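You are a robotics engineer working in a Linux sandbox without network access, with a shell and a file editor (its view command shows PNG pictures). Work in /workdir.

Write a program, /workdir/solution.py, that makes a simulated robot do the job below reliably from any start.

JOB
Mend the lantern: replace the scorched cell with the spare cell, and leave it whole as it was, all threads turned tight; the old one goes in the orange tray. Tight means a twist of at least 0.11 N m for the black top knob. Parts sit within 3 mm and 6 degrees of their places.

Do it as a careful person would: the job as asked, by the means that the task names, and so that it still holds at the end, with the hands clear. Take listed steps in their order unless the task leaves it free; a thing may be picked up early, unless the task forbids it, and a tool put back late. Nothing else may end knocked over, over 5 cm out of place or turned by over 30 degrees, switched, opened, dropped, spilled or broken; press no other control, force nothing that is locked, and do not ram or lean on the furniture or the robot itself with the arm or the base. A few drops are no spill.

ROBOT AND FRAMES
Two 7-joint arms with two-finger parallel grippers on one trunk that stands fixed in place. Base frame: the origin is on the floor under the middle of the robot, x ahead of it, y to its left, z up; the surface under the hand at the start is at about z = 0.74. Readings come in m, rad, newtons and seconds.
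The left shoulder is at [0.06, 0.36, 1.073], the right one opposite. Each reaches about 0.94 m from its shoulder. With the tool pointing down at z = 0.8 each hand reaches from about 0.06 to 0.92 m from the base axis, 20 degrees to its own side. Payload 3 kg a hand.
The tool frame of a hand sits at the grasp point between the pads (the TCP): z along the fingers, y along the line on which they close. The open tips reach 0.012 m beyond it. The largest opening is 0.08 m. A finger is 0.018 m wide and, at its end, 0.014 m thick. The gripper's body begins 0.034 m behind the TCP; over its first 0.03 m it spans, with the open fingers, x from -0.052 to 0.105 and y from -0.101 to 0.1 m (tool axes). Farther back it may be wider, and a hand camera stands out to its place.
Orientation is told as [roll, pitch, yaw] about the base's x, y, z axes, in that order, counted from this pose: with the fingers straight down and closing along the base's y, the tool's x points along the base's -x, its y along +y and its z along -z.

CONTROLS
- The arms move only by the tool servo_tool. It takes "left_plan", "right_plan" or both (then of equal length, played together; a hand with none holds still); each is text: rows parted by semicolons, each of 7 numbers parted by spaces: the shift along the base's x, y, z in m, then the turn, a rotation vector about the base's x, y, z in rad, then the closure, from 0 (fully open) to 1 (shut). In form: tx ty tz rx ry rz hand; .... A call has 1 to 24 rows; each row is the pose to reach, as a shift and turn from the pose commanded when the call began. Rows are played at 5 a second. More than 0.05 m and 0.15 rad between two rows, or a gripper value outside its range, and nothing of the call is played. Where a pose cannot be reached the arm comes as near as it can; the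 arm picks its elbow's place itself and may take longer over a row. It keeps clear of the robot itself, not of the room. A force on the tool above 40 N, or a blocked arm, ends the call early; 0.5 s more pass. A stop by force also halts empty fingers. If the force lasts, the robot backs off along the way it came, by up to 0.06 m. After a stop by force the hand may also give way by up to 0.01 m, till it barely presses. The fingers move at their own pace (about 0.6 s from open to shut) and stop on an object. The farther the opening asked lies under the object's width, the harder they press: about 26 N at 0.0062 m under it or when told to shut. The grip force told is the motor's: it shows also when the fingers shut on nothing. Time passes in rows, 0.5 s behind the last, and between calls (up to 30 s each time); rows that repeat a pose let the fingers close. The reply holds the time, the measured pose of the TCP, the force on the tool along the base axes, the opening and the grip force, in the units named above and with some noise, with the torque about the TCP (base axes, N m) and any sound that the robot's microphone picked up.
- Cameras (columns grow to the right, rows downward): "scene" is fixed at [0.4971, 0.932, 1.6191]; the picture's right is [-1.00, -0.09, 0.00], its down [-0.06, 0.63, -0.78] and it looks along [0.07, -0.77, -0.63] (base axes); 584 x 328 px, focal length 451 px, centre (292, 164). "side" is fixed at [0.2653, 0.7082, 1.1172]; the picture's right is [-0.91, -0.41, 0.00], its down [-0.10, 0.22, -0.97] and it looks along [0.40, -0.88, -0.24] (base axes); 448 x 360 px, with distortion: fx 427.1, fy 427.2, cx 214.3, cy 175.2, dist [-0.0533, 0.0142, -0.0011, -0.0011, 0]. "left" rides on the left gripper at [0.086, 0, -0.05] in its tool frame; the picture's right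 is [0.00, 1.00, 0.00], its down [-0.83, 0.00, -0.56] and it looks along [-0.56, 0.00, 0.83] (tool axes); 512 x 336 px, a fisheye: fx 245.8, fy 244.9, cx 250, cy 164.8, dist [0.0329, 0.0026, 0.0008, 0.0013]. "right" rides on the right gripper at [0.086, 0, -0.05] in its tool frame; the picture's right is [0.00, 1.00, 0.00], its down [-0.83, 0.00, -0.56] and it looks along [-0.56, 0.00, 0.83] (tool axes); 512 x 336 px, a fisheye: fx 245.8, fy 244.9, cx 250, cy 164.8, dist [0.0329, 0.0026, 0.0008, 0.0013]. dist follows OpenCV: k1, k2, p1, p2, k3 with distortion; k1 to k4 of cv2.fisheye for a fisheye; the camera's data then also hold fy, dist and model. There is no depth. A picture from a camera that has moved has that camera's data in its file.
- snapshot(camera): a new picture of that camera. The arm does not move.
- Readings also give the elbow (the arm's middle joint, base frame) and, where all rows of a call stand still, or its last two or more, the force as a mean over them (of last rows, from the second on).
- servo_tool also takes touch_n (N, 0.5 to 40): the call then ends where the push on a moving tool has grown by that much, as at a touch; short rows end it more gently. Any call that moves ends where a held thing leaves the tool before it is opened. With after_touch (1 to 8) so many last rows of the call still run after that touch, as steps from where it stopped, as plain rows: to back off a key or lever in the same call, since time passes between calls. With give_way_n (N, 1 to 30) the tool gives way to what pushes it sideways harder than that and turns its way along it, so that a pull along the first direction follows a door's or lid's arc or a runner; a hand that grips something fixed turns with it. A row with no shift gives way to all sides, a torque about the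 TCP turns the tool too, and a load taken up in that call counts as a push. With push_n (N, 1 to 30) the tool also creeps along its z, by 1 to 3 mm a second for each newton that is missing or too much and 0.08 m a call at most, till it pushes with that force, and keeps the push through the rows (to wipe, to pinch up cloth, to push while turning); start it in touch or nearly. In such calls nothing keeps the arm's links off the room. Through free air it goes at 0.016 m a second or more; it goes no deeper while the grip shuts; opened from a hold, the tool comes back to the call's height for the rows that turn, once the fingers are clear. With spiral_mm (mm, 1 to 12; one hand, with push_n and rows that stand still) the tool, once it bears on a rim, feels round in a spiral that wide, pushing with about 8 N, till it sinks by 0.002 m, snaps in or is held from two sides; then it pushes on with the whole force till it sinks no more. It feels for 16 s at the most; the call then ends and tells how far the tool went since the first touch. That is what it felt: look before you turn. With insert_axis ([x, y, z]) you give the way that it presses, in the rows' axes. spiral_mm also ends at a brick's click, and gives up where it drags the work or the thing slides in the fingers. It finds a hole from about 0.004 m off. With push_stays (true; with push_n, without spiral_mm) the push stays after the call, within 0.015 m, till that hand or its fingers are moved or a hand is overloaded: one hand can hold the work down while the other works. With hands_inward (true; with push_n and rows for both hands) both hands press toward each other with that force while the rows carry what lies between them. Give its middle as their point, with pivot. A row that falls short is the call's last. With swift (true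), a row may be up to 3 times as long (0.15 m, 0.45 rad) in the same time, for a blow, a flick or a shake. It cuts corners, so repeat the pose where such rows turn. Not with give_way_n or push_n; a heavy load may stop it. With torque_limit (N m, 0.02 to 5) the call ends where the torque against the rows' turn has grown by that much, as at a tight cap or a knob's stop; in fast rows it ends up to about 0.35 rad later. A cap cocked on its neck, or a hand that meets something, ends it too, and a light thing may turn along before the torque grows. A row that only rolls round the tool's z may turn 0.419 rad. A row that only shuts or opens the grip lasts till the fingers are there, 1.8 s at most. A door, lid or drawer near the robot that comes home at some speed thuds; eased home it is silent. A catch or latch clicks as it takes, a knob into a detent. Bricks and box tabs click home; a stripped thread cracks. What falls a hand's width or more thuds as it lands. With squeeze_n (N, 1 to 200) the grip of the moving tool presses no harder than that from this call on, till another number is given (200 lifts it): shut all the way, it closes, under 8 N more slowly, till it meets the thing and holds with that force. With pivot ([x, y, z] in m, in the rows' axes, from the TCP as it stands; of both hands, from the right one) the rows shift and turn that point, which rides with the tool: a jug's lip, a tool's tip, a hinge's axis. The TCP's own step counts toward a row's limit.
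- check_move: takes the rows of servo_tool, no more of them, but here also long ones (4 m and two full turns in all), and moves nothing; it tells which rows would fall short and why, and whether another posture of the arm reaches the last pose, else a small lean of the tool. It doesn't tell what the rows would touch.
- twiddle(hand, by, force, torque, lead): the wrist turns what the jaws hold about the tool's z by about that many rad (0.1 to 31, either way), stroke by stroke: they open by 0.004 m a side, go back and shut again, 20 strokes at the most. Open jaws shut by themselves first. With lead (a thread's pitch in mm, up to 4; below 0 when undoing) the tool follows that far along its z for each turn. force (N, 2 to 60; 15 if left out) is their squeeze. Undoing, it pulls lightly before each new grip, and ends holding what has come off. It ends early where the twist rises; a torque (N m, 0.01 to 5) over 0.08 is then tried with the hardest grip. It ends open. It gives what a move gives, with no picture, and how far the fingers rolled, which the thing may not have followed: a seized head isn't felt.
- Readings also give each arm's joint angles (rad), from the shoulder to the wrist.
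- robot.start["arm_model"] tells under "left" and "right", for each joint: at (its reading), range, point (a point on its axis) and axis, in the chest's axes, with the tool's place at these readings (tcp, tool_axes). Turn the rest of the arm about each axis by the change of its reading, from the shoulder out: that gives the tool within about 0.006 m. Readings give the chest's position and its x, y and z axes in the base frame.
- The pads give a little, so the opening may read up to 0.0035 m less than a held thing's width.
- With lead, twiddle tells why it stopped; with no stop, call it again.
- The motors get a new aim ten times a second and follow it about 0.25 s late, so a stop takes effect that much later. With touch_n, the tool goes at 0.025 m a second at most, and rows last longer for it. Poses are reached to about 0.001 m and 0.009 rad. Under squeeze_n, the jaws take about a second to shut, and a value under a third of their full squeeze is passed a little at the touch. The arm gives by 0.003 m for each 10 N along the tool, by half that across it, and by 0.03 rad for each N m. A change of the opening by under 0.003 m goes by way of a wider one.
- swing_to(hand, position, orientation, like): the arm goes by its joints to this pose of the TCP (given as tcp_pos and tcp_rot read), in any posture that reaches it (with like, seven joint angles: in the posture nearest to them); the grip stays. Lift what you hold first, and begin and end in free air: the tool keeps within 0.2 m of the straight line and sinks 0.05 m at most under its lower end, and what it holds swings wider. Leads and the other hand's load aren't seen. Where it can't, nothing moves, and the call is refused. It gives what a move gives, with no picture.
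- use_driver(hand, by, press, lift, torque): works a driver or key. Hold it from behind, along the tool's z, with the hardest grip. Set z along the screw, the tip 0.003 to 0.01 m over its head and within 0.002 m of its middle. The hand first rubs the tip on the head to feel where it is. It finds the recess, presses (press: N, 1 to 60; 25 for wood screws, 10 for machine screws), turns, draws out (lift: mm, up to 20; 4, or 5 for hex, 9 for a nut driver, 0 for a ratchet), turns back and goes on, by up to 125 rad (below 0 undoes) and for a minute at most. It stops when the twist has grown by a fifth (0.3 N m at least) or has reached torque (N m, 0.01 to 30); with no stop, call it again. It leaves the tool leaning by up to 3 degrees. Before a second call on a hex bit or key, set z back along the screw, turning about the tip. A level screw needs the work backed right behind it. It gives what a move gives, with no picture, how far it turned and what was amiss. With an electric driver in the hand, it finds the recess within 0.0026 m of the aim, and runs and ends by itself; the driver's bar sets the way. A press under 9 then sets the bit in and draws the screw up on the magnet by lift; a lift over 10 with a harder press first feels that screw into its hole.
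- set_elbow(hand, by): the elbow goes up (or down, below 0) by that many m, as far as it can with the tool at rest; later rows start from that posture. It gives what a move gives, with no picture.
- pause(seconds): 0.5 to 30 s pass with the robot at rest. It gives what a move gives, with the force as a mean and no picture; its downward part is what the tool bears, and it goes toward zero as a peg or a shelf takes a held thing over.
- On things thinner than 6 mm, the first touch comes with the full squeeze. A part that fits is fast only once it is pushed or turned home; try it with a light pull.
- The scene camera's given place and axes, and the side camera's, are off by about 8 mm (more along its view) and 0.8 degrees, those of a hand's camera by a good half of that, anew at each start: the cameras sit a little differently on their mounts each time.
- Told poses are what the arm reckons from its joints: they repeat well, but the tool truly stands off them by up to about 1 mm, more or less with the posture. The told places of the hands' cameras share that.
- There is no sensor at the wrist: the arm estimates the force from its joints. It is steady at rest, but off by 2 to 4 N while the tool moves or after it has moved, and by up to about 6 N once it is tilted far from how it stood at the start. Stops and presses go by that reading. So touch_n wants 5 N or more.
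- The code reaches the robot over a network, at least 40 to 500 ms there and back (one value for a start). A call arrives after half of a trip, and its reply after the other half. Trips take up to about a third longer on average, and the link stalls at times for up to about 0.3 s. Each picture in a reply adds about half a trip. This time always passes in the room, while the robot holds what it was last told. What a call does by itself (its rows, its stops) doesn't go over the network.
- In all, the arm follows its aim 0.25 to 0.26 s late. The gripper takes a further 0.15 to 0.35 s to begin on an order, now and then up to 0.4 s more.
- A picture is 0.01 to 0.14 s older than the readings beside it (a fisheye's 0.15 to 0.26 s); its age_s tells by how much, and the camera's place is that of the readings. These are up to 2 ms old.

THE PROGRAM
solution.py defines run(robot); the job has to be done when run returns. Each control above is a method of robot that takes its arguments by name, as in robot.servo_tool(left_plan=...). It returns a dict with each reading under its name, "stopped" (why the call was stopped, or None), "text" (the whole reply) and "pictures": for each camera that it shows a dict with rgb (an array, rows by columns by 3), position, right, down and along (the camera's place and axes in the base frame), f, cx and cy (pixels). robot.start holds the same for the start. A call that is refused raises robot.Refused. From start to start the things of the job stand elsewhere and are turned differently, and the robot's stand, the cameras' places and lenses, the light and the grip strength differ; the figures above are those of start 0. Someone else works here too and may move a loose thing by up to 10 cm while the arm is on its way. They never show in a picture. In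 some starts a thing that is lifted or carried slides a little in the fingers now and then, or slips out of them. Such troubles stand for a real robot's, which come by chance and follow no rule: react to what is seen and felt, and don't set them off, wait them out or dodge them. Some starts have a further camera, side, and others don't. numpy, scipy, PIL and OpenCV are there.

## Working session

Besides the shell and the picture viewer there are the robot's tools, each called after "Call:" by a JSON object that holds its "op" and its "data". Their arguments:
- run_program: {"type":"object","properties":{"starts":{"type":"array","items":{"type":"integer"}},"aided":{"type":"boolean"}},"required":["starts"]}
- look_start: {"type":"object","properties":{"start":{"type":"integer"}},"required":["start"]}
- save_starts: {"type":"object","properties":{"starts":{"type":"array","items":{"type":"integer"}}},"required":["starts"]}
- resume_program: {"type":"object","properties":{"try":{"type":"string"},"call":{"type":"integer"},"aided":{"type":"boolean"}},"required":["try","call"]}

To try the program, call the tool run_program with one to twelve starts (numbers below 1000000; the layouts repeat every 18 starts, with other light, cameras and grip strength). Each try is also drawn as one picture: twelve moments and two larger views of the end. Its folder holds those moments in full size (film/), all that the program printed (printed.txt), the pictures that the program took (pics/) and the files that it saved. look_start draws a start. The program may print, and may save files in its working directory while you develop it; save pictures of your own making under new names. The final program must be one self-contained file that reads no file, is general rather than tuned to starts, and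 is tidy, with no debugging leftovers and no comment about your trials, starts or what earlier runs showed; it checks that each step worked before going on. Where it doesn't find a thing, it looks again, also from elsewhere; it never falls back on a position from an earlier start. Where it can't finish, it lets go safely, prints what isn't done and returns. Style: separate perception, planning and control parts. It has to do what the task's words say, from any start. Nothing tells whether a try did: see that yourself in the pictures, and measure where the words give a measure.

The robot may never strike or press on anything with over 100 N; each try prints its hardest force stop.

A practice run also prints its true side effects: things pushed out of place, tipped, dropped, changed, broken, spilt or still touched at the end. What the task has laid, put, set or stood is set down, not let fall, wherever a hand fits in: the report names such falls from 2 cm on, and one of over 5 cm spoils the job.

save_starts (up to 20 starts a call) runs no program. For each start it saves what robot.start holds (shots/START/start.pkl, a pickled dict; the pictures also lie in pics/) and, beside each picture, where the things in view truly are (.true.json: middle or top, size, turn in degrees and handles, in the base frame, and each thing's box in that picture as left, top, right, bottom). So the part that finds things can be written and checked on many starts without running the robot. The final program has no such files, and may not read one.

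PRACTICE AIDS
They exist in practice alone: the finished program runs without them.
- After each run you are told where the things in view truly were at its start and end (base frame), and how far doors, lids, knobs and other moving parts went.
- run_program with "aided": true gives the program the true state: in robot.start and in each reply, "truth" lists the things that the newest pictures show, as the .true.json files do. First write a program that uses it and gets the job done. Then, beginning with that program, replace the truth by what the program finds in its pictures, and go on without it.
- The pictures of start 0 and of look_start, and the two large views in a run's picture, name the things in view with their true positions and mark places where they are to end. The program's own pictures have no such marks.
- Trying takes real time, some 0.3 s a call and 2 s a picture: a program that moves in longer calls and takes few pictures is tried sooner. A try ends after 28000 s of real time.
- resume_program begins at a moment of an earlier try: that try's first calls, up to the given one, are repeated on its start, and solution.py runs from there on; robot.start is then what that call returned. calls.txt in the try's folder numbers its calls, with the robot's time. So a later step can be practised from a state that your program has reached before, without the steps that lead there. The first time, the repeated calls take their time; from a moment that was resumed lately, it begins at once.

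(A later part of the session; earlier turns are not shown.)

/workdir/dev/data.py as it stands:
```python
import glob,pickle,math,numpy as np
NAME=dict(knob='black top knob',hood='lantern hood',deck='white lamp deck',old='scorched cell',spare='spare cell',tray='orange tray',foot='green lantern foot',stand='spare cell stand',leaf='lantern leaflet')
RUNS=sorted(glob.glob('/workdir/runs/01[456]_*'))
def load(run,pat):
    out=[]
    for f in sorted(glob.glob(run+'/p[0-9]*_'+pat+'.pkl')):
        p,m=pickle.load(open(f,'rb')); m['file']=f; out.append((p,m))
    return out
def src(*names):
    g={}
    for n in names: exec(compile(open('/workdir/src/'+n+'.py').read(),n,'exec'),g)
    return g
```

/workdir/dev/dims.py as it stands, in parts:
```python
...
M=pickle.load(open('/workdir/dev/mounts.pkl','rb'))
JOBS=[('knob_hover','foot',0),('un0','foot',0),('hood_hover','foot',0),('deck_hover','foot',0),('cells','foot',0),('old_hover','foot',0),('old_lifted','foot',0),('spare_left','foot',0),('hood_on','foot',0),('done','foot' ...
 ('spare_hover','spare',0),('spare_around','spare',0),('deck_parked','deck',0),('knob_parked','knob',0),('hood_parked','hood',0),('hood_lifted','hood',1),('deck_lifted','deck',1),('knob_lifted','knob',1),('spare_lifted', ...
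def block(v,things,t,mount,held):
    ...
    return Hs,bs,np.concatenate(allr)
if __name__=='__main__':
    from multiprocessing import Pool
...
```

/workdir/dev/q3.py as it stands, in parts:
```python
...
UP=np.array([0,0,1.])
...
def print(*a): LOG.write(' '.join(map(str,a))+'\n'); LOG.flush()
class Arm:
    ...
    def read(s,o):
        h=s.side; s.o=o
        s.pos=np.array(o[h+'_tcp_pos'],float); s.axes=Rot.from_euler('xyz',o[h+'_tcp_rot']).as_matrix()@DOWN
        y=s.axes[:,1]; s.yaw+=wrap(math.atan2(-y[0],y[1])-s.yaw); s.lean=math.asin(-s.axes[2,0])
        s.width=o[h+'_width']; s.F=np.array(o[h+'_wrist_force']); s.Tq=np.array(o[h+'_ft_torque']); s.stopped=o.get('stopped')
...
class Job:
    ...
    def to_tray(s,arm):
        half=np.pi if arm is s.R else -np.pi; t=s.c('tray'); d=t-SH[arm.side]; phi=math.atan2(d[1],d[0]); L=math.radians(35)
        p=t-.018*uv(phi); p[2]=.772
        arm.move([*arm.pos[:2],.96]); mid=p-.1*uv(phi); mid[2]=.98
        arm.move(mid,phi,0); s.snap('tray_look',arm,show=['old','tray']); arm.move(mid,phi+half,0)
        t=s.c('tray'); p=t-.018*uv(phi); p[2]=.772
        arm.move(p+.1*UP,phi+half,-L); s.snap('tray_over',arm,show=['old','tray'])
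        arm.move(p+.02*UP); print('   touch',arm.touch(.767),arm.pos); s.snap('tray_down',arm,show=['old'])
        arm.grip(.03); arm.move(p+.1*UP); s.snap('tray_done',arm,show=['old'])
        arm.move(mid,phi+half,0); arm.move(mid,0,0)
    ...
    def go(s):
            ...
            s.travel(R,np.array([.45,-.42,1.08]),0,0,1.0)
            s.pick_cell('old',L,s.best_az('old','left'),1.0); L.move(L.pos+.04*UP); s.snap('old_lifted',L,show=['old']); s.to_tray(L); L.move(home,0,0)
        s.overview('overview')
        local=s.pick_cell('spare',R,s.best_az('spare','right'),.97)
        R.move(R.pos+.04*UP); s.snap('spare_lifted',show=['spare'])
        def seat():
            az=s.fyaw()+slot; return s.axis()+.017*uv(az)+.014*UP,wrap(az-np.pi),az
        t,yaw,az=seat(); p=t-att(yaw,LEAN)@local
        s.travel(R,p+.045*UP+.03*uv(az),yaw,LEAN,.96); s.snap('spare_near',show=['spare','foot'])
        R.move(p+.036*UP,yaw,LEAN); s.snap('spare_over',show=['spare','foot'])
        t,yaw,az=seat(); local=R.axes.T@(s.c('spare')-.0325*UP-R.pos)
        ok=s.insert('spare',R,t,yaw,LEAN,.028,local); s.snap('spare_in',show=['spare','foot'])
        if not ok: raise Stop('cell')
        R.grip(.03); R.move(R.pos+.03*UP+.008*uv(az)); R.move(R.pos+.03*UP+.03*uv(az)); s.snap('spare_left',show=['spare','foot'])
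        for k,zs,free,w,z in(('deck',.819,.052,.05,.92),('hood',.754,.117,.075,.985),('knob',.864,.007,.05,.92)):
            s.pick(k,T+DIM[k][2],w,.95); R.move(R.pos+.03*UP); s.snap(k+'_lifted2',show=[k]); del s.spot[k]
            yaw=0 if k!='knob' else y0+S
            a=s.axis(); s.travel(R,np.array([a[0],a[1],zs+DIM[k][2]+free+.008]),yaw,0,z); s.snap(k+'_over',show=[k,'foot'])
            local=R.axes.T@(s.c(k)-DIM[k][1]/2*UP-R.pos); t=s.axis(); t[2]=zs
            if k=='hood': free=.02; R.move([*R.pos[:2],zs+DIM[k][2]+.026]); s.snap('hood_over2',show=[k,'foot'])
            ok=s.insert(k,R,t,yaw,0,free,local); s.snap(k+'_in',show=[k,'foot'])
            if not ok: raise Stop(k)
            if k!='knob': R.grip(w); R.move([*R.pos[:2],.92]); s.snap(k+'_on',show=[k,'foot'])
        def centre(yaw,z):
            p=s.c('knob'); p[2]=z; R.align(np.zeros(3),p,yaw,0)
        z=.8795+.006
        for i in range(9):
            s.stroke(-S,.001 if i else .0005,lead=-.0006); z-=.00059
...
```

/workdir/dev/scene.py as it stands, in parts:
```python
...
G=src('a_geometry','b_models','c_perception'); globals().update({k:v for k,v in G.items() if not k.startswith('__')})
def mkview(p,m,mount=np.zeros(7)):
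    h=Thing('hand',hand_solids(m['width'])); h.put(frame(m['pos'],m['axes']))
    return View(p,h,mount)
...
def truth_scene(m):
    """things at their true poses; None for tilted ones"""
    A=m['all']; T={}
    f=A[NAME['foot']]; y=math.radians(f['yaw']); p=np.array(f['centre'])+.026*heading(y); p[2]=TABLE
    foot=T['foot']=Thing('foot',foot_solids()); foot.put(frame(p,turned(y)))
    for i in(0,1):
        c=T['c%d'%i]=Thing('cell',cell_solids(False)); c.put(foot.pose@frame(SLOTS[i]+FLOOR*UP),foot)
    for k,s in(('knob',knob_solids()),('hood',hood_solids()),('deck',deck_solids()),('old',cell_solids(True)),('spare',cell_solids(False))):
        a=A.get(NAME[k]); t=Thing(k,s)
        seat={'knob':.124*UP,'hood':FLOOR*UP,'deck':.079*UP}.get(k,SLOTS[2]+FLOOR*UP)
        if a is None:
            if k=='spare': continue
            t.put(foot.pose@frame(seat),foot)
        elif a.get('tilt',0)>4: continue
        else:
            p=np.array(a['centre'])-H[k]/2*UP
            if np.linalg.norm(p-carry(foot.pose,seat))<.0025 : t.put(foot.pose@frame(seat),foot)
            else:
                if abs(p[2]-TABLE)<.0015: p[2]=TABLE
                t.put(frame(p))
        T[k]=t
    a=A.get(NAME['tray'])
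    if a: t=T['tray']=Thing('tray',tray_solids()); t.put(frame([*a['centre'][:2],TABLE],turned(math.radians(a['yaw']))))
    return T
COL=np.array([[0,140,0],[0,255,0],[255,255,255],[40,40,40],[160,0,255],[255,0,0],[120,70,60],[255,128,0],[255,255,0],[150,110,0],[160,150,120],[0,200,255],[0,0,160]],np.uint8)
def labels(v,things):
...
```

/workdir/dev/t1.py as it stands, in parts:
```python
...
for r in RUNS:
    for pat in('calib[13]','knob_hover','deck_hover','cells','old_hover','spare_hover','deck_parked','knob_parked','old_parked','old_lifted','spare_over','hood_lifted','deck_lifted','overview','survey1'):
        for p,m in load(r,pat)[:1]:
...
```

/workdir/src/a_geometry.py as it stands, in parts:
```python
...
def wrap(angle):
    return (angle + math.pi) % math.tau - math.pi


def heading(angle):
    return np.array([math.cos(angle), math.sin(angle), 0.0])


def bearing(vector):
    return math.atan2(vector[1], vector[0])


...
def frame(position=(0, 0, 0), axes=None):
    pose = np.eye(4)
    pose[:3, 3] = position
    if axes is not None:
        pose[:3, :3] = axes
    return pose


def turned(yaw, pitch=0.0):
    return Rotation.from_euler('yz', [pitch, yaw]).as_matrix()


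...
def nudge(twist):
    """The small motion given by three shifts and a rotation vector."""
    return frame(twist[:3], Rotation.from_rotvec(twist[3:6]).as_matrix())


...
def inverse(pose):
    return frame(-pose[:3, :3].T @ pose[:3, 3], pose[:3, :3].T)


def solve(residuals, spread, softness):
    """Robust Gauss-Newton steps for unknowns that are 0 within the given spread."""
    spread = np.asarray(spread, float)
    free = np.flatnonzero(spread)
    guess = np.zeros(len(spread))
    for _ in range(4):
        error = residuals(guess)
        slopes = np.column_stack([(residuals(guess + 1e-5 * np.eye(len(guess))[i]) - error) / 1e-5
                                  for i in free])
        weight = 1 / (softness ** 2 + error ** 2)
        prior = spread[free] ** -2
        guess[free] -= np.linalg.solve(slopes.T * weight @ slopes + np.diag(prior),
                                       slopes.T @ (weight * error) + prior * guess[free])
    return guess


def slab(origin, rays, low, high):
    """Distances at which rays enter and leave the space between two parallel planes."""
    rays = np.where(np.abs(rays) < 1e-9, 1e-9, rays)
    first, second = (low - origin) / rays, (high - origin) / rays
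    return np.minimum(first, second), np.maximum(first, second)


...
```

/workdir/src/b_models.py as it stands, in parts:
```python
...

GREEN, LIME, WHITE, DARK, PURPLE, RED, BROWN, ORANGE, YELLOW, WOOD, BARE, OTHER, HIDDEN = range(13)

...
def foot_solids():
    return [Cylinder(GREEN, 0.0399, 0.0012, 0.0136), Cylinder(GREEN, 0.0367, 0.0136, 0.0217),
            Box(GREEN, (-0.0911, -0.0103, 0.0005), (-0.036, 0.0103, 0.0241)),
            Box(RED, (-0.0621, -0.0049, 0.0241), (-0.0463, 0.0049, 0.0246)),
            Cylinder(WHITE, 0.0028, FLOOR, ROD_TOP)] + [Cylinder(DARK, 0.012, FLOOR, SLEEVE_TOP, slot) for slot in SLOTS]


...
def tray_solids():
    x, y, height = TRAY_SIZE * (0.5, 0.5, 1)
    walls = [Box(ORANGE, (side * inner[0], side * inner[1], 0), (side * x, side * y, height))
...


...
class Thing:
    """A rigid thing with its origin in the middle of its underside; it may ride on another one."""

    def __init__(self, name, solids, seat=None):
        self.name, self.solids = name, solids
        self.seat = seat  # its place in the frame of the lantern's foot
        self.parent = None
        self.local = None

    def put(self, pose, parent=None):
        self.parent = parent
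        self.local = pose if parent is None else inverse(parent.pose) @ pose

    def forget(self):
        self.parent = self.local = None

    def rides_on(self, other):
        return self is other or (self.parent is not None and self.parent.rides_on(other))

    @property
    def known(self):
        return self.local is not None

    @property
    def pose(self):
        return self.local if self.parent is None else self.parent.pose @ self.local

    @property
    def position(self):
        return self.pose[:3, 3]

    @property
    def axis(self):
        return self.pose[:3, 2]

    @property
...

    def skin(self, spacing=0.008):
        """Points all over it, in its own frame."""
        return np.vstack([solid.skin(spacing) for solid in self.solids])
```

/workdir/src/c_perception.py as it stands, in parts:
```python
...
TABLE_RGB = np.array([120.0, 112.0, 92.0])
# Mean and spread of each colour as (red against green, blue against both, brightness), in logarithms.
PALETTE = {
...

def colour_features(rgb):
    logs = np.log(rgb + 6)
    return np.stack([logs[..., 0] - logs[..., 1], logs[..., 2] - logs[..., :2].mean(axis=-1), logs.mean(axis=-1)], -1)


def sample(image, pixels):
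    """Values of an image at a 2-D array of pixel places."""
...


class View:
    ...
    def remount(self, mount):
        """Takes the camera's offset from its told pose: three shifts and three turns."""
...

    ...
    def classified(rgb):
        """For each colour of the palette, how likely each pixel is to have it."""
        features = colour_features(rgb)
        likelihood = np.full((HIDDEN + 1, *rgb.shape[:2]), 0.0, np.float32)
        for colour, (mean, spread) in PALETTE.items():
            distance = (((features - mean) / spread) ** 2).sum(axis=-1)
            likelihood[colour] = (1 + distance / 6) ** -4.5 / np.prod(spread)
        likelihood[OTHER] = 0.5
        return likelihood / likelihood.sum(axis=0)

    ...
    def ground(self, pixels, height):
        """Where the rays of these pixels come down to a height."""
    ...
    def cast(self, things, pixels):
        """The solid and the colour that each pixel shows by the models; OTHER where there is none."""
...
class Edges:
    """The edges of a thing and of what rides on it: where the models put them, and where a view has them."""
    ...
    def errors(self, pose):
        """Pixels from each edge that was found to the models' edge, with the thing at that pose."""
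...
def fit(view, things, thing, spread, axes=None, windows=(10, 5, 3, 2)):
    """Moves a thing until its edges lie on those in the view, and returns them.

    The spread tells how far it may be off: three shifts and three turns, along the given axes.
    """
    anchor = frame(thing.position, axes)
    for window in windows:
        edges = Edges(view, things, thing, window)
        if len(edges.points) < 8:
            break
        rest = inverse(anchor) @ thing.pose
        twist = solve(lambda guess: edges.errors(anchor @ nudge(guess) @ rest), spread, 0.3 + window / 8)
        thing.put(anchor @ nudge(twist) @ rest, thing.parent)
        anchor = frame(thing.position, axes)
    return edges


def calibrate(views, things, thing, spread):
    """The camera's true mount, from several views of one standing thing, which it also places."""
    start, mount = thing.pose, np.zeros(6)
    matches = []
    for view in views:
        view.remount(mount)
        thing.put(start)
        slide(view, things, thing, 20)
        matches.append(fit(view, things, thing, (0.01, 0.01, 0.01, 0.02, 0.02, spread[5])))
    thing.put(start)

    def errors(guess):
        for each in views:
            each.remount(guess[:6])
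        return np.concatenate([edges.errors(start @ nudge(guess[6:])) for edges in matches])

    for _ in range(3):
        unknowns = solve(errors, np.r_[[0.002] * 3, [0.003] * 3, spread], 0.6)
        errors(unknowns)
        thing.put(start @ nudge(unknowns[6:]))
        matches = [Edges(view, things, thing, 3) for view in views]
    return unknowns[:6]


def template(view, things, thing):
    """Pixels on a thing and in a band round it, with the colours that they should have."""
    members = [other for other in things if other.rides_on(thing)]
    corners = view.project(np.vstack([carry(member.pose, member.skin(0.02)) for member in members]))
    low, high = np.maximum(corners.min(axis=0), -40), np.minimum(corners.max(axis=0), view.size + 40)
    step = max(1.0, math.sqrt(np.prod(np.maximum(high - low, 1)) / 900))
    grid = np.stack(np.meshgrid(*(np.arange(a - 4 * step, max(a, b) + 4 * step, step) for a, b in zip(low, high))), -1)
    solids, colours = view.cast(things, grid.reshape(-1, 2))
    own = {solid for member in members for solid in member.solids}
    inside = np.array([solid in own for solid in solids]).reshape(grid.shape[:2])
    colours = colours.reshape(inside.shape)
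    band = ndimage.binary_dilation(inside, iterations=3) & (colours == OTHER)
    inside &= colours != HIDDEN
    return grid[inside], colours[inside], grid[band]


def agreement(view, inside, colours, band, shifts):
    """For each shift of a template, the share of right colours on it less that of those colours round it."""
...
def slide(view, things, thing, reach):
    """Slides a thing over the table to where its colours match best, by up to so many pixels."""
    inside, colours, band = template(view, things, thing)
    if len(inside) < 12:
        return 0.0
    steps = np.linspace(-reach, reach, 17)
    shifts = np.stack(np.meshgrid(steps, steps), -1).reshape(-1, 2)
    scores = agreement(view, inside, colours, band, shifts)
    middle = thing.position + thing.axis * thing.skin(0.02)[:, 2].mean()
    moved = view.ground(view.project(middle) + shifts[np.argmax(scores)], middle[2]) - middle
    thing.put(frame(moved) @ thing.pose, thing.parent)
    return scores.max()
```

View /workdir/v/a.png

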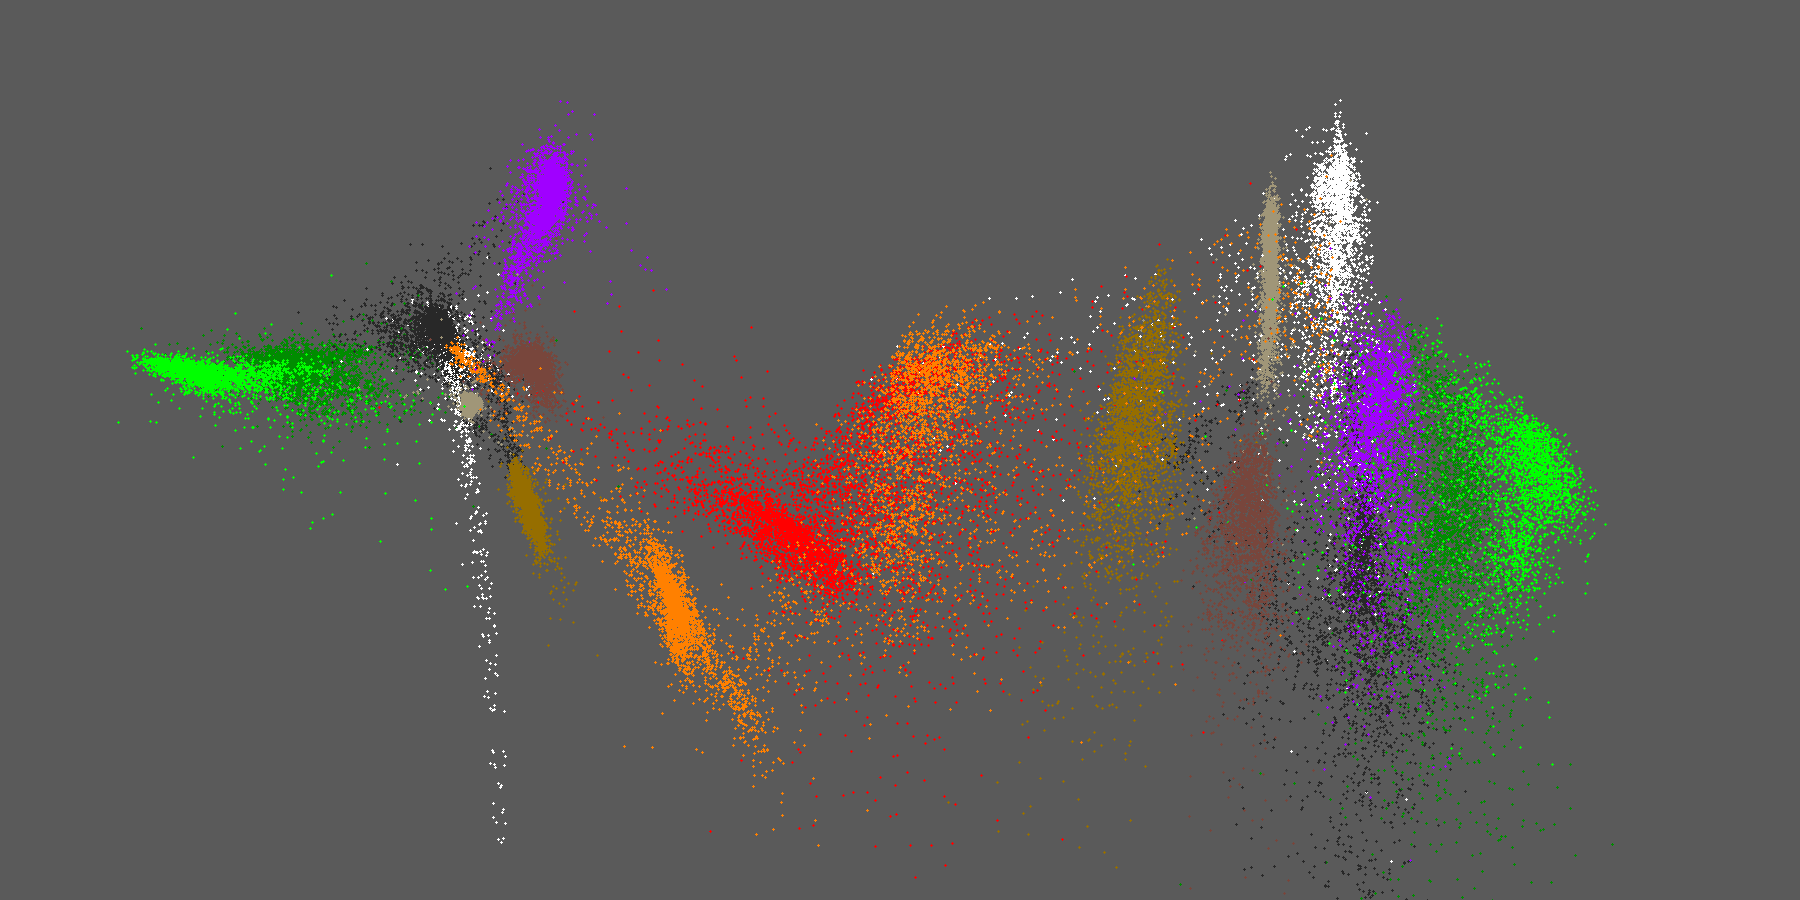

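```bash
cd /workdir; export OMP_NUM_THREADS=1 OPENBLAS_NUM_THREADS=1; python3 - <<'E'
s=open('src/b_models.py').read()
s=s.replace("GREEN, LIME, WHITE, DARK, PURPLE, RED, BROWN, ORANGE, YELLOW, WOOD, BARE, OTHER, HIDDEN = range(13)","GREEN, WHITE, DARK, PURPLE, RED, BROWN, ORANGE, BARE, OTHER, HIDDEN = range(10)").replace("LIME","GREEN")
s=s.replace('''    def __init__(self, name, solids, seat=None):
        self.name, self.solids = name, solids
        self.seat = seat  # its place in the frame of the lantern's foot
        self.parent = None
        self.local = None
''','''    def __init__(self, name, solids, rests=((0, 0),)):
        self.name, self.solids = name, solids
        self.rests = rests  # the (yaw, tilt) pairs in which it can be found on the table
        self.parent = None
        self.local = None
''')
s=s.replace('''    def skin(self, spacing=0.008):''','''    @property
    def middle(self):
        return self.position + self.axis * self.height / 2

    @property
    def height(self):
        return self.skin(1)[:, 2].max()

    def skin(self, spacing=0.008):''')
s+='''class Part(Thing):
    """A round piece of the lantern, and how the hand takes it when it stands."""

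    def __init__(self, name, solids, seat, grip_height, opening, lean=0.0, fallen_tilt=math.pi / 2):
        lying = [(yaw, fallen_tilt) for yaw in np.arange(12) * math.tau / 12]
        super().__init__(name, solids, [(0, 0), (0, math.pi)] + lying)
        self.seat = seat  # its place in the frame of the foot
        self.grip_height, self.opening, self.lean = grip_height, opening, lean
        self.width = 2 * max(solid.radius for solid in solids if solid.high > grip_height)


'''
open('src/b_models.py','w').write(s)
s=open('src/c_perception.py').read()
a=s.index('# Mean and spread'); b=s.index('def colour_features')
s=s[:a]+'''# Shades of each colour: mean and spread of (red against green, blue against both, brightness), in logarithms.
PALETTE = [
    (GREEN, (-0.45, -0.11, 3.75), (0.11, 0.055, 0.38)),
    (GREEN, (-0.75, -0.13, 3.95), (0.12, 0.05, 0.3)),
    (WHITE, (0.0, -0.05, 4.8), (0.027, 0.05, 0.3)),
    (WHITE, (0.09, -0.8, 4.4), (0.04, 0.3, 0.3)),
    (DARK, (-0.02, 0.0, 3.45), (0.06, 0.08, 0.35)),
    (DARK, (0.11, -0.23, 3.45), (0.04, 0.08, 0.2)),
    (PURPLE, (0.29, 0.38, 4.05), (0.06, 0.11, 0.3)),
    (RED, (0.98, -0.58, 3.95), (0.16, 0.11, 0.33)),
    (BROWN, (0.25, -0.11, 3.75), (0.05, 0.045, 0.25)),
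    (ORANGE, (0.68, -0.86, 4.1), (0.1, 0.15, 0.38)),
    (BARE, (0.064, -0.22, 4.65), (0.016, 0.022, 0.27)),
    (OTHER, (0.235, -0.53, 4.1), (0.035, 0.07, 0.3)),
]
WORK_AREA = np.array([[0.3, -0.8], [1.05, 0.6]])


'''+s[b:]
s=s.replace('''        likelihood = np.full((HIDDEN + 1, *rgb.shape[:2]), 0.0, np.float32)
        for colour, (mean, spread) in PALETTE.items():
            distance = (((features - mean) / spread) ** 2).sum(axis=-1)
            likelihood[colour] = (1 + distance / 6) ** -4.5 / np.prod(spread)
        likelihood[OTHER] = 1.0
''','').replace('''        likelihood = np.full((HIDDEN + 1, *rgb.shape[:2]), 0.0, np.float32)
        for colour, (mean, spread) in PALETTE.items():
            distance = (((features - mean) / spread) ** 2).sum(axis=-1)
            likelihood[colour] = (1 + distance / 6) ** -4.5 / np.prod(spread)
        likelihood[OTHER] = 0.5
''','''        likelihood = np.zeros((HIDDEN, *rgb.shape[:2]), np.float32)
        likelihood[OTHER] = 0.5
        for colour, mean, spread in PALETTE:
            distance = (((features - np.float32(mean)) / np.float32(spread)) ** 2).sum(axis=-1)
            likelihood[colour] += (1 + distance / 6) ** -4.5 / np.prod(spread)
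''')
s=s.replace("    middle = thing.position + thing.axis * thing.skin(0.02)[:, 2].mean()\n","    middle = thing.middle\n")
s+='''def likeness(view, things, thing):
    """From 0 to 1: how well colours and edges of the view bear the thing out, where it is thought to be."""
    inside, colours, band = template(view, things, thing)
    edges = Edges(view, things, thing, 2)
    if len(inside) < 12 or edges.expected < 15:
        return 0.0
    sharp = np.count_nonzero(np.abs(edges.errors(thing.pose)) < 1.3) / edges.expected
    return math.sqrt(max(0.0, agreement(view, inside, colours, band, np.zeros((1, 2)))[0]) * sharp)


def table_spread(thing):
    """How a thing can move on the table; a round one that stands has no heading."""
    has_heading = not isinstance(thing, Part) or abs(thing.axis[2]) < 0.9
    return 0.01, 0.01, 0, 0, 0, 0.2 * has_heading


def follow(view, things, thing):
    """Measures a thing on the table near its last place; if it is not there, nothing changes."""
    before = thing.pose
    for reach in (0, 24):
        if reach:
            slide(view, things, thing, reach)
        fit(view, things, thing, table_spread(thing))
        if likeness(view, things, thing) > SURE:
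            return True
        thing.put(before)
    return False


def blobs(view, things, thing):
    """Pixel places of the largest patches of a thing's main colour that other things do not explain."""
    others = [other for other in things if not other.rides_on(thing)]
    grid = np.stack(np.meshgrid(*(np.arange(0.0, size, 2) for size in view.size)), -1)
    colour = thing.solids[0].colour
    explained = view.cast(others, grid.reshape(-1, 2))[1].reshape(grid.shape[:2])
    places = view.ground(grid, TABLE + 0.02)[..., :2]
    chosen = ((sample(view.colours[colour], grid) > 0.5) & ((places > WORK_AREA[0]) & (places < WORK_AREA[1])).all(-1)
              & ~ndimage.binary_dilation(np.isin(explained, (colour, HIDDEN))))
    patches, count = ndimage.label(ndimage.binary_opening(chosen, np.ones((2, 2))))
    bare = sample(view.colours[BARE], grid) > 0.5
    ranked = []
    for patch in (patches == index + 1 for index in range(count)):
        around = ndimage.binary_dilation(patch, iterations=4) & ~patch
        if patch.sum() >= 6 and bare[around].mean() > 0.15:
            ranked.append((-patch.sum(), *grid[patch].mean(axis=0)))
    return [np.array(pixel) for _, *pixel in sorted(ranked)[:5]]


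def find(view, things, thing, rests):
    """Searches the whole view for a thing that rests on the table; if it is not there, nothing changes."""
    before = thing.parent, thing.local
    thing.put(frame())
    things = things + [thing] * (thing not in things)
    best = SURE, None
    for pixel in blobs(view, things, thing):
        guesses = []
        for rest in rests:
            axes = turned(*rest)
            middle = view.ground(pixel, TABLE + 0.015)
            position = middle - axes[:, 2] * thing.height / 2
            position[2] = TABLE - (thing.skin() @ axes[2]).min()
            thing.put(frame(position, axes))
            slide(view, things, thing, 10 / np.linalg.norm(middle - view.pose[:3, 3]))
            guesses.append((slide(view, things, thing, 6), thing.pose))
        for rough, pose in sorted(guesses, key=lambda guess: -guess[0])[:3]:
            if rough > 0.3:
                thing.put(pose)
                fit(view, things, thing, table_spread(thing))
                best = max(best, (likeness(view, things, thing), thing.pose), key=lambda found: found[0])
    thing.parent, thing.local = before if best[1] is None else (None, best[1])
    return best[1] is not None


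def fit_held(view, things, part):
    """Measures how a part sits between the fingers; if it cannot be made out, nothing changes."""
    before = part.pose
    spread = 0.002, 0.0005, 0.004, 0.003, 0.03, 0
    for sag in (0, 0.005, 0.01, 0.015):
        part.put(frame(-sag * UP) @ before, part.parent)
        fit(view, things, part, spread, view.hand.pose[:3, :3], windows=(12, 6, 3, 2))
        if likeness(view, things, part) > SURE:
            return True
    part.put(before, part.parent)
    return False


'''
s=s.replace("WORK_AREA = np","SURE = 0.6  # the likeness from which a thing counts as seen\nWORK_AREA = np")
open('src/c_perception.py','w').write(s)
s=open('dev/scene.py').read()
s=s.replace("t=Thing(k,s)","t=Part(k,s,None,0.001,0,fallen_tilt=2.06 if k=='deck' else np.pi/2)")
s=s.replace("np.zeros(7)","np.zeros(6)").replace("[0,255,0],","").replace("[255,255,0],[150,110,0],","")
s=s.replace("Thing('foot',foot_solids())","Thing('foot',foot_solids(),[(y,0) for y in np.arange(18)*math.tau/18])").replace("Thing('tray',tray_solids())","Thing('tray',tray_solids(),[(y,0) for y in np.arange(8)*math.pi/8])")
open('dev/scene.py','w').write(s)
E
cat > dev/t3.py <<'E'
from scene import *
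import time
JOBS=[('knob_hover',['foot']),('un0',['foot']),('un_last',['foot']),('hood_hover',['foot']),('deck_hover',['foot']),('cells',['foot']),('old_hover',['foot']),('old_around',['foot']),('spare_left',['foot']),('hood_on',['foot']),('deck_on',['foot']),('tight0',['foot']),('done',['foot']),
 ('spare_hover',['spare']),('spare_around',['spare']),('deck_parked',['deck']),('knob_parked',['knob']),('hood_parked',['hood']),('old_parked',['old']),('tray_look',['tray']),
 ('hood_carried',['H:hood']),('knob_carried',['H:knob']),('deck_carried',['H:deck']),('old_lifted',['H:old']),('spare_lifted',['H:spare']),('knob_lifted2',['H:knob']),
 ('spare_near',['H:spare','foot']),('spare_over',['H:spare','foot']),('deck_over',['H:deck','foot']),('hood_over',['H:hood','foot']),('hood_over2',['H:hood','foot']),('knob_over',['H:knob','foot']),('un_pull',['H:knob','foot'])]
def one(r):
    rng=np.random.default_rng(1); out={}
    L=load(r,'calib*')+load(r,'knob_hover')[:1]; vs=[mkview(p,m) for p,m in L]; T=truth_scene(L[0][1]); f=T['foot']; f.put(frame([.004,-.003,0])@f.pose)
    mount=calibrate(vs,list(T.values()),f,(.01,.01,.0003,0,0,.1))
    for pat,ks in JOBS:
        for p,m in load(r,pat)[:1]:
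            if m['side']!='right': continue
            v=mkview(p,m,mount); T=truth_scene(m); th=list(T.values()); es=[]
            for k in ks:
                held=k.startswith('H:'); k=k.split(':')[-1]
                if k not in T: break
                t=T[k]; P=t.pose.copy(); t.put(P@nudge(np.r_[rng.normal(0,.0015,2),-.002*held,0,0,rng.normal(0,.03)]),v.hand if held else None)
                ok=(fit_held if held else follow)(v,th,t); lk=likeness(v,th,t); e=t.position-P[:3,3]; y=v.hand.pose[:3,1]; A=np.array([np.cross(y,UP),y,UP]); es.append(A@e*1e3)
                out[pat,k]=np.r_[es[-1],math.degrees(t.tilt if held else wrap(t.yaw-bearing(P[:3,0]))),lk,ok]
            if len(es)==2: out[pat,'rel']=np.r_[es[0]-es[1],0,1,1]
    return mount,out
if __name__=='__main__':
    from multiprocessing import Pool
    with Pool(2) as pool: R=pool.map(one,RUNS)
    pickle.dump({r:x[0] for r,x in zip(RUNS,R)},open('/workdir/dev/mounts6.pkl','wb'))
    for key in dict.fromkeys(k for _,o in R for k in o):
        X=np.array([o[key] for _,o in R if key in o]); g=X[X[:,5]>0]
        if not len(g): print(key,'none',X[:,4].round(2)); continue
        print('%-13s %-5s %2d/%2d'%(*key,len(g),len(X)),'mean',g[:,:4].mean(0).round(1),'sd',g[:,:4].std(0).round(1),'max',abs(g[:,:4]).max(0).round(1),'lk %.2f %.2f'%(g[:,4].min(),g[:,4].mean()))
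E
time python3 dev/t3.py
```

```text
knob_hover    foot  26/26 mean [-0.3  0.2  0.   0.1] sd [0.8 0.6 0.  0.3] max [2.4 1.4 0.  0.7] lk 0.87 0.92
un0           foot  26/26 mean [-0.4  0.2  0.   0.3] sd [0.9 0.6 0.  0.6] max [2.9 1.2 0.  1.8] lk 0.82 0.91
un_last       foot  26/26 mean [ 0.  -0.1  0.   0. ] sd [0.5 0.6 0.  3.7] max [ 1.1  1.5  0.  14. ] lk 0.80 0.84
hood_hover    foot  26/26 mean [-0.1  0.2  0.  -1. ] sd [0.7 0.8 0.  5.4] max [ 1.6  2.7  0.  28. ] lk 0.82 0.90
deck_hover    foot  26/26 mean [0.1 0.1 0.  0.2] sd [0.7 0.8 0.  0.4] max [1.7 2.5 0.  0.9] lk 0.76 0.83
cells         foot  26/26 mean [0.1 0.  0.  0.1] sd [0.6 0.9 0.  0.4] max [1.6 2.3 0.  0.9] lk 0.65 0.71
old_hover     foot  25/26 mean [-0.2  0.   0.   0. ] sd [0.9 0.8 0.  0.5] max [2.7 1.8 0.  0.9] lk 0.64 0.71
old_around    foot  24/26 mean [0.1 0.2 0.  0. ] sd [0.9 0.9 0.  0.4] max [2.  3.2 0.  0.8] lk 0.61 0.70
spare_left    foot  21/21 mean [-0.4  0.2  0.   0.2] sd [1.1 0.9 0.  0.7] max [3.  2.  0.  1.6] lk 0.64 0.71
hood_on       foot  19/19 mean [-0.2  0.3  0.  -0. ] sd [0.9 1.  0.  0.6] max [2.4 2.4 0.  1.5] lk 0.85 0.90
deck_on       foot  20/20 mean [-0.1  0.3  0.   0.2] sd [0.6 0.9 0.  0.4] max [1.3 2.6 0.  1. ] lk 0.78 0.84
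tight0        foot  19/19 mean [-0.1 -0.1  0.   0.4] sd [0.9 0.8 0.  2.7] max [ 1.9  1.5  0.  10.4] lk 0.68 0.79
spare_hover   spare 22/22 mean [-0.5 -0.2  0.  -0.6] sd [1.7 0.7 0.  0.7] max [4.7 1.6 0.  1.2] lk 0.63 0.79
spare_around  spare 21/22 mean [-0.  -0.   0.  -0.4] sd [0.9 0.8 0.  0.7] max [2.  2.  0.  1.2] lk 0.62 0.78
deck_parked   deck  26/26 mean [ 0.1  0.2  0.  -0.4] sd [0.8 0.8 0.  0.5] max [1.4 1.7 0.  1.1] lk 0.88 0.91
knob_parked   knob  26/26 mean [-0.8  0.1  0.  -0. ] sd [0.8 0.7 0.  0.7] max [2.4 2.1 0.  1.2] lk 0.83 0.91
hood_parked   hood  26/26 mean [-0.1  0.2  0.  -0.4] sd [0.7 0.7 0.  0.6] max [1.8 1.4 0.  1.2] lk 0.86 0.92
old_parked    old   12/12 mean [ 0.1  0.4  0.  -0.2] sd [1.1 0.9 0.  0.9] max [2.6 1.6 0.  1.1] lk 0.85 0.90
hood_carried  hood  26/26 mean [ 0.   0.2 -0.3  0.4] sd [0.7 1.  0.5 0.2] max [1.6 2.7 1.5 0.9] lk 0.81 0.87
knob_carried  knob  26/26 mean [ 0.5  0.2 -0.6  1.7] sd [0.7 0.8 0.6 0.3] max [2.1 2.4 2.  2.3] lk 0.91 0.96
deck_carried  deck  26/26 mean [ 0.5  0.3 -0.3  0.5] sd [0.6 0.7 0.5 0.4] max [1.8 1.5 1.1 1.7] lk 0.81 0.92
old_lifted    old   26/26 mean [0.1 0.1 0.2 1.1] sd [0.6 0.9 0.4 0.6] max [1.3 1.9 1.2 2.4] lk 0.71 0.82
spare_lifted  spare 22/22 mean [0.6 0.1 0.1 1.3] sd [0.7 0.7 0.6 0.5] max [2.4 2.2 1.2 2.3] lk 0.65 0.80
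knob_lifted2  knob  19/19 mean [ 0.4  0.1 -0.8  1.7] sd [0.7 0.6 0.6 0.2] max [2.  1.7 1.8 2.2] lk 0.93 0.96
spare_near    spare 19/21 mean [ 0.3  0.2 -0.1  1.2] sd [0.8 0.7 0.6 0.7] max [1.5 1.4 1.3 3.3] lk 0.60 0.78
spare_near    foot  21/21 mean [-0.3  0.2  0.   0.3] sd [0.9 0.9 0.  0.5] max [2.3 1.9 0.  1.6] lk 0.68 0.78
spare_near    rel   21/21 mean [ 0.6 -0.2 -0.3  0. ] sd [0.7 0.5 0.8 0. ] max [2.4 1.1 2.  0. ] lk 1.00 1.00
spare_over    spare 15/21 mean [ 0.5  0.3 -0.   1.5] sd [0.9 0.8 0.5 0.9] max [2.4 1.7 1.2 3.9] lk 0.62 0.79
spare_over    foot  21/21 mean [-0.1  0.2  0.   0.1] sd [0.9 0.9 0.  0.4] max [2.  1.9 0.  1. ] lk 0.63 0.72
spare_over    rel   21/21 mean [ 0.4 -0.7 -0.6  0. ] sd [0.8 0.9 1.  0. ] max [1.8 2.5 2.  0. ] lk 1.00 1.00
deck_over     deck  20/20 mean [ 0.1  0.3 -0.3  0.3] sd [0.7 0.9 0.6 0.2] max [1.4 2.4 1.4 0.6] lk 0.67 0.77
deck_over     foot  20/20 mean [-0.1  0.2  0.   0.1] sd [0.7 0.9 0.  0.4] max [1.4 2.2 0.  1. ] lk 0.72 0.75
deck_over     rel   20/20 mean [ 0.2  0.1 -0.3  0. ] sd [0.5 0.4 0.6 0. ] max [1.  0.8 1.4 0. ] lk 1.00 1.00
hood_over     hood  19/19 mean [-0.1  0.1 -0.4  0.5] sd [0.8 1.1 0.7 0.2] max [2.  3.1 1.6 1. ] lk 0.67 0.77
hood_over     foot  19/19 mean [-0.2 -0.   0.   0.1] sd [0.7 0.9 0.  0.3] max [1.3 2.3 0.  1. ] lk 0.75 0.81
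hood_over     rel   19/19 mean [ 0.1  0.2 -0.4  0. ] sd [0.4 0.5 0.7 0. ] max [1.2 1.1 1.6 0. ] lk 1.00 1.00
hood_over2    hood  19/19 mean [ 0.1  0.3 -0.4  0.5] sd [0.8 1.  0.7 0.2] max [1.6 2.8 2.1 1. ] lk 0.73 0.79
hood_over2    foot  19/19 mean [-0.   0.1  0.   0.2] sd [0.7 0.9 0.  0.3] max [1.4 2.3 0.  0.9] lk 0.85 0.88
hood_over2    rel   19/19 mean [ 0.1  0.1 -0.4  0. ] sd [0.5 0.6 0.7 0. ] max [1.1 1.1 2.1 0. ] lk 1.00 1.00
knob_over     knob  12/19 mean [ 0.2 -0.4 -0.2  1.2] sd [1.9 0.6 1.8 0.7] max [5.5 1.4 5.4 2.7] lk 0.60 0.70
knob_over     foot  19/19 mean [-0.  -0.2  0.  -0.4] sd [1.  0.9 0.  2. ] max [2.  2.  0.  8.5] lk 0.80 0.84
knob_over     rel   19/19 mean [-0.3  0.3 -0.9  0. ] sd [1.7 0.6 1.7 0. ] max [5.7 1.2 5.4 0. ] lk 1.00 1.00
un_pull       knob   6/26 mean [ 0.4 -0.2 -0.6  1.2] sd [0.5 0.9 0.8 0.2] max [1.2 1.6 1.9 1.6] lk 0.60 0.68
un_pull       foot  26/26 mean [-0.1 -0.2  0.  -0.5] sd [0.7 0.7 0.  1.8] max [2.1 2.1 0.  7.3] lk 0.80 0.84
un_pull       rel   26/26 mean [-0.4 -0.  -1.7  0. ] sd [1.1 1.1 0.7 0. ] max [2.4 2.3 2.  0. ] lk 1.00 1.00
done          foot   5/14 mean [ 0.6  0.6  0.  -0. ] sd [1.  2.3 0.  0.4] max [1.5 3.6 0.  0.6] lk 0.63 0.80
('tray_look', 'tray') none [0.36 0.4  0.45 0.42 0.42 0.37 0.44 0.44 0.55 0.42 0.36 0.43 0.31 0.43]
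real	1m47.148s
user	3m26.743s
sys	0m0.862s
```

```bash
cd /workdir; export OMP_NUM_THREADS=1 OPENBLAS_NUM_THREADS=1; python3 - <<'E'
s=open('src/a_geometry.py').read()
a=s.index('def solve'); b=s.index('def slab')
s=s[:a]+'''def solve(residuals, spread, softness, guess):
    """Improves a guess by robust Gauss-Newton steps; each unknown is expected to be 0 within its spread."""
    spread, guess = np.array(spread, float), guess.copy()
    free = np.flatnonzero(spread)
    prior = spread[free] ** -2
    for _ in range(4):
        error = residuals(guess)
        slopes = np.column_stack([(residuals(guess + 1e-5 * np.eye(len(guess))[i]) - error) / 1e-5 for i in free])
        weight = 0.1 / (softness ** 2 + error ** 2)  # neighbouring residuals repeat each other's errors
        guess[free] -= np.linalg.solve(slopes.T * weight @ slopes + np.diag(prior),
                                       slopes.T @ (weight * error) + prior * guess[free])
    return guess


'''+s[b:]
open('src/a_geometry.py','w').write(s)
s=open('src/c_perception.py').read()
a=s.index('    anchor = frame(thing.position, axes)\n    for window'); b=s.index('def template')
s=s[:a]+'''    anchor = frame(thing.position, axes)
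    rest, twist = inverse(anchor) @ thing.pose, np.zeros(6)
    for window in windows:
        edges = Edges(view, things, thing, window)
        if len(edges.points) < 8:
            break
        twist = solve(lambda guess: edges.errors(anchor @ nudge(guess) @ rest), spread, 0.3 + window / 12, twist)
        thing.put(anchor @ nudge(twist) @ rest, thing.parent)
    return edges


def calibrate(views, things, thing):
    """The true mount of a camera, from its views of one thing on the table; the thing is placed too."""
    start = thing.pose
    spread = table_spread(thing)
    matches = []
    for view in views:
        view.remount(np.zeros(6))
        thing.put(start)
        slide(view, things, thing, 24)
        matches.append(fit(view, things, thing, (0.01, 0.01, 0.01, 0.02, 0.02, spread[5])))

    def place(guess):
        for each in views:
            each.remount(guess[:6])
        thing.put(frame(guess[6:9]) @ start @ nudge(np.r_[0, 0, 0, guess[9:]]))

    def errors(guess):
        place(guess)
        return np.concatenate([edges.errors(thing.pose) for edges in matches])

    unknowns = np.zeros(12)
    for _ in range(3):
        unknowns = solve(errors, (0.005,) * 3 + (0.006,) * 3 + spread, 0.6, unknowns)
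        place(unknowns)
        matches = [Edges(view, things, thing, 3) for view in views]
    return unknowns[:6]


'''+s[b:]
s=s.replace("return 0.01, 0.01, 0, 0, 0, 0.2 * has_heading","return 0.01, 0.01, ZS, 0, 0, 0.1 * has_heading").replace("SURE = 0.6 ","import os; ZS=float(os.environ.get('ZS',0))\nSURE = 0.5 ")
s=s.replace("spread = 0.002, 0.0005, 0.004, 0.003, 0.03, 0","spread = 0.0015, 0.0005, 0.005, 0.002, 0.25 * part.height, 0")
open('src/c_perception.py','w').write(s)
s=open('dev/t3.py').read()
s=s.replace(",f,(.01,.01,.0003,0,0,.1))",",f)").replace("('done',['foot']),","").replace("rng.normal(0,.0015,2),-.002*held","rng.normal(0,.0015-.0008*held,2),-.002*held")
s=s.replace("    return mount,out","    for k,x in out.items():\n        if abs(x[3])>4 or abs(x[:2]).max()>3.3: print(r[-11:],k,x.round(1))\n    return mount,out")
s=s.replace("'max',abs(g[:,:4]).max(0).round(1),","")
open('dev/t3.py','w').write(s)
E
ZS=0 python3 dev/t3.py > v/z0.txt; ZS=0.0004 python3 dev/t3.py > v/z1.txt; grep start v/z0.txt; echo; grep start v/z1.txt; paste <(grep -v start v/z0.txt | cut -c1-85) <(grep -v start v/z1.txt | cut -c21-100) | grep -E "rel|hover|around|knob|un0"
```

```text
015_start13 ('knob_over', 'foot') [ 1.4 -2.   0.  -5.6  0.9  1. ]
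/016_start6 ('hood_hover', 'foot') [0.3 0.4 0.  4.4 0.9 1. ]

knob_hover    foot  26/26 mean [-0.1  0.2  0.   0.1] sd [0.7 0.6 0.  0.3] lk 0.87 0.9	26/26 mean [-0.1  0.2 -0.2  0.1] sd [0.7 0.6 0.2 0.3] lk 0.88 0.93
un0           foot  26/26 mean [-0.2  0.2  0.   0.3] sd [0.9 0.6 0.  0.5] lk 0.82 0.9	26/26 mean [-0.4  0.2  0.1  0.3] sd [0.9 0.6 0.3 0.5] lk 0.83 0.92
hood_hover    foot  26/26 mean [0.1 0.2 0.  0.4] sd [0.6 0.8 0.  1. ] lk 0.86 0.91	26/26 mean [ 0.1  0.2 -0.3  0.2] sd [0.6 0.8 0.2 0.7] lk 0.86 0.91
deck_hover    foot  26/26 mean [0.3 0.1 0.  0.2] sd [0.6 0.9 0.  0.4] lk 0.76 0.83	26/26 mean [ 0.2  0.1 -0.   0.2] sd [0.6 0.8 0.2 0.4] lk 0.76 0.83
old_hover     foot  26/26 mean [0.  0.  0.  0.1] sd [0.9 0.8 0.  0.4] lk 0.63 0.72	26/26 mean [-0.1  0.  -0.   0.1] sd [0.7 0.8 0.3 0.4] lk 0.63 0.72
old_around    foot  26/26 mean [0.2 0.2 0.  0. ] sd [1.  0.9 0.  0.5] lk 0.61 0.69	26/26 mean [-0.2  0.2  0.2  0. ] sd [0.7 0.9 0.4 0.4] lk 0.62 0.72
spare_hover   spare 22/22 mean [ 0.4 -0.2  0.   0.2] sd [1.2 0.7 0.  0.2] lk 0.63 0.8	22/22 mean [ 0.2 -0.2 -0.1  0.2] sd [0.9 0.7 0.2 0.2] lk 0.63 0.80
spare_around  spare 22/22 mean [-0.4 -0.1  0.  -1. ] sd [1.  0.8 0.  0.6] lk 0.57 0.7	22/22 mean [ 0.  -0.1  0.2 -1. ] sd [0.9 0.8 0.3 0.6] lk 0.63 0.82
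knob_parked   knob  26/26 mean [-0.3  0.1  0.  -0.6] sd [0.6 0.7 0.  0.6] lk 0.84 0.9	26/26 mean [-0.5  0.1 -0.  -0.6] sd [0.6 0.7 0.1 0.6] lk 0.83 0.92
knob_carried  knob  25/26 mean [-0.3 -0.1  0.4  0. ] sd [0.5 0.5 0.4 0. ] lk 0.78 0.9	25/26 mean [-0.3 -0.1  0.1  0. ] sd [0.5 0.5 0.5 0. ] lk 0.78 0.94
knob_lifted2  knob  19/19 mean [-0.3  0.3  0.2  0. ] sd [0.6 0.5 0.5 0. ] lk 0.86 0.9	19/19 mean [-0.3  0.3 -0.1  0. ] sd [0.6 0.5 0.5 0. ] lk 0.86 0.94
spare_near    rel   21/21 mean [-0.3  0.   0.4  0. ] sd [0.6 0.5 0.4 0. ] lk 1.00 1.0	21/21 mean [-0.1  0.   0.2  0. ] sd [0.4 0.5 0.3 0. ] lk 1.00 1.00
spare_over    rel   21/21 mean [-0.1 -0.   0.3  0. ] sd [0.5 0.5 0.6 0. ] lk 1.00 1.0	21/21 mean [ 0.1 -0.1  0.1  0. ] sd [0.5 0.5 0.6 0. ] lk 1.00 1.00
deck_over     rel   20/20 mean [0.  0.1 0.3 0. ] sd [0.5 0.4 0.3 0. ] lk 1.00 1.00	20/20 mean [0.1 0.1 0.  0. ] sd [0.5 0.4 0.3 0. ] lk 1.00 1.00
hood_over     rel   19/19 mean [0.1 0.2 0.2 0. ] sd [0.5 0.4 0.5 0. ] lk 1.00 1.00	19/19 mean [ 0.2  0.2 -0.   0. ] sd [0.5 0.4 0.6 0. ] lk 1.00 1.00
hood_over2    rel   19/19 mean [-0.1  0.   0.2  0. ] sd [0.5 0.4 0.3 0. ] lk 1.00 1.0	19/19 mean [-0.   0.1  0.   0. ] sd [0.4 0.4 0.4 0. ] lk 1.00 1.00
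knob_over     knob  19/19 mean [ 0.4 -0.3  0.1  0. ] sd [0.4 0.5 0.6 0. ] lk 0.50 0.6	17/19 mean [ 0.4 -0.3 -0.2  0. ] sd [0.5 0.4 0.6 0. ] lk 0.52 0.64
knob_over     foot  19/19 mean [ 0.3 -0.2  0.  -0.5] sd [1.1 0.9 0.  1.3] lk 0.80 0.8	19/19 mean [ 0.2 -0.2 -0.2 -0.4] sd [1.  0.9 0.2 0.9] lk 0.81 0.84
knob_over     rel   19/19 mean [ 0.  -0.   0.1  0. ] sd [0.9 0.6 0.6 0. ] lk 1.00 1.0	19/19 mean [ 0.1 -0.1 -0.2  0. ] sd [0.8 0.6 0.7 0. ] lk 1.00 1.00
un_pull       knob  16/26 mean [-0.3 -0.2  0.3  0. ] sd [0.6 0.4 0.6 0. ] lk 0.50 0.5	17/26 mean [-0.4 -0.2  0.1  0. ] sd [0.6 0.4 0.6 0. ] lk 0.50 0.58
un_pull       rel   26/26 mean [-0.7 -0.  -0.6  0. ] sd [0.7 0.8 1.2 0. ] lk 1.00 1.0	26/26 mean [-0.6 -0.1 -0.6  0. ] sd [0.7 0.7 1.1 0. ] lk 1.00 1.00
```

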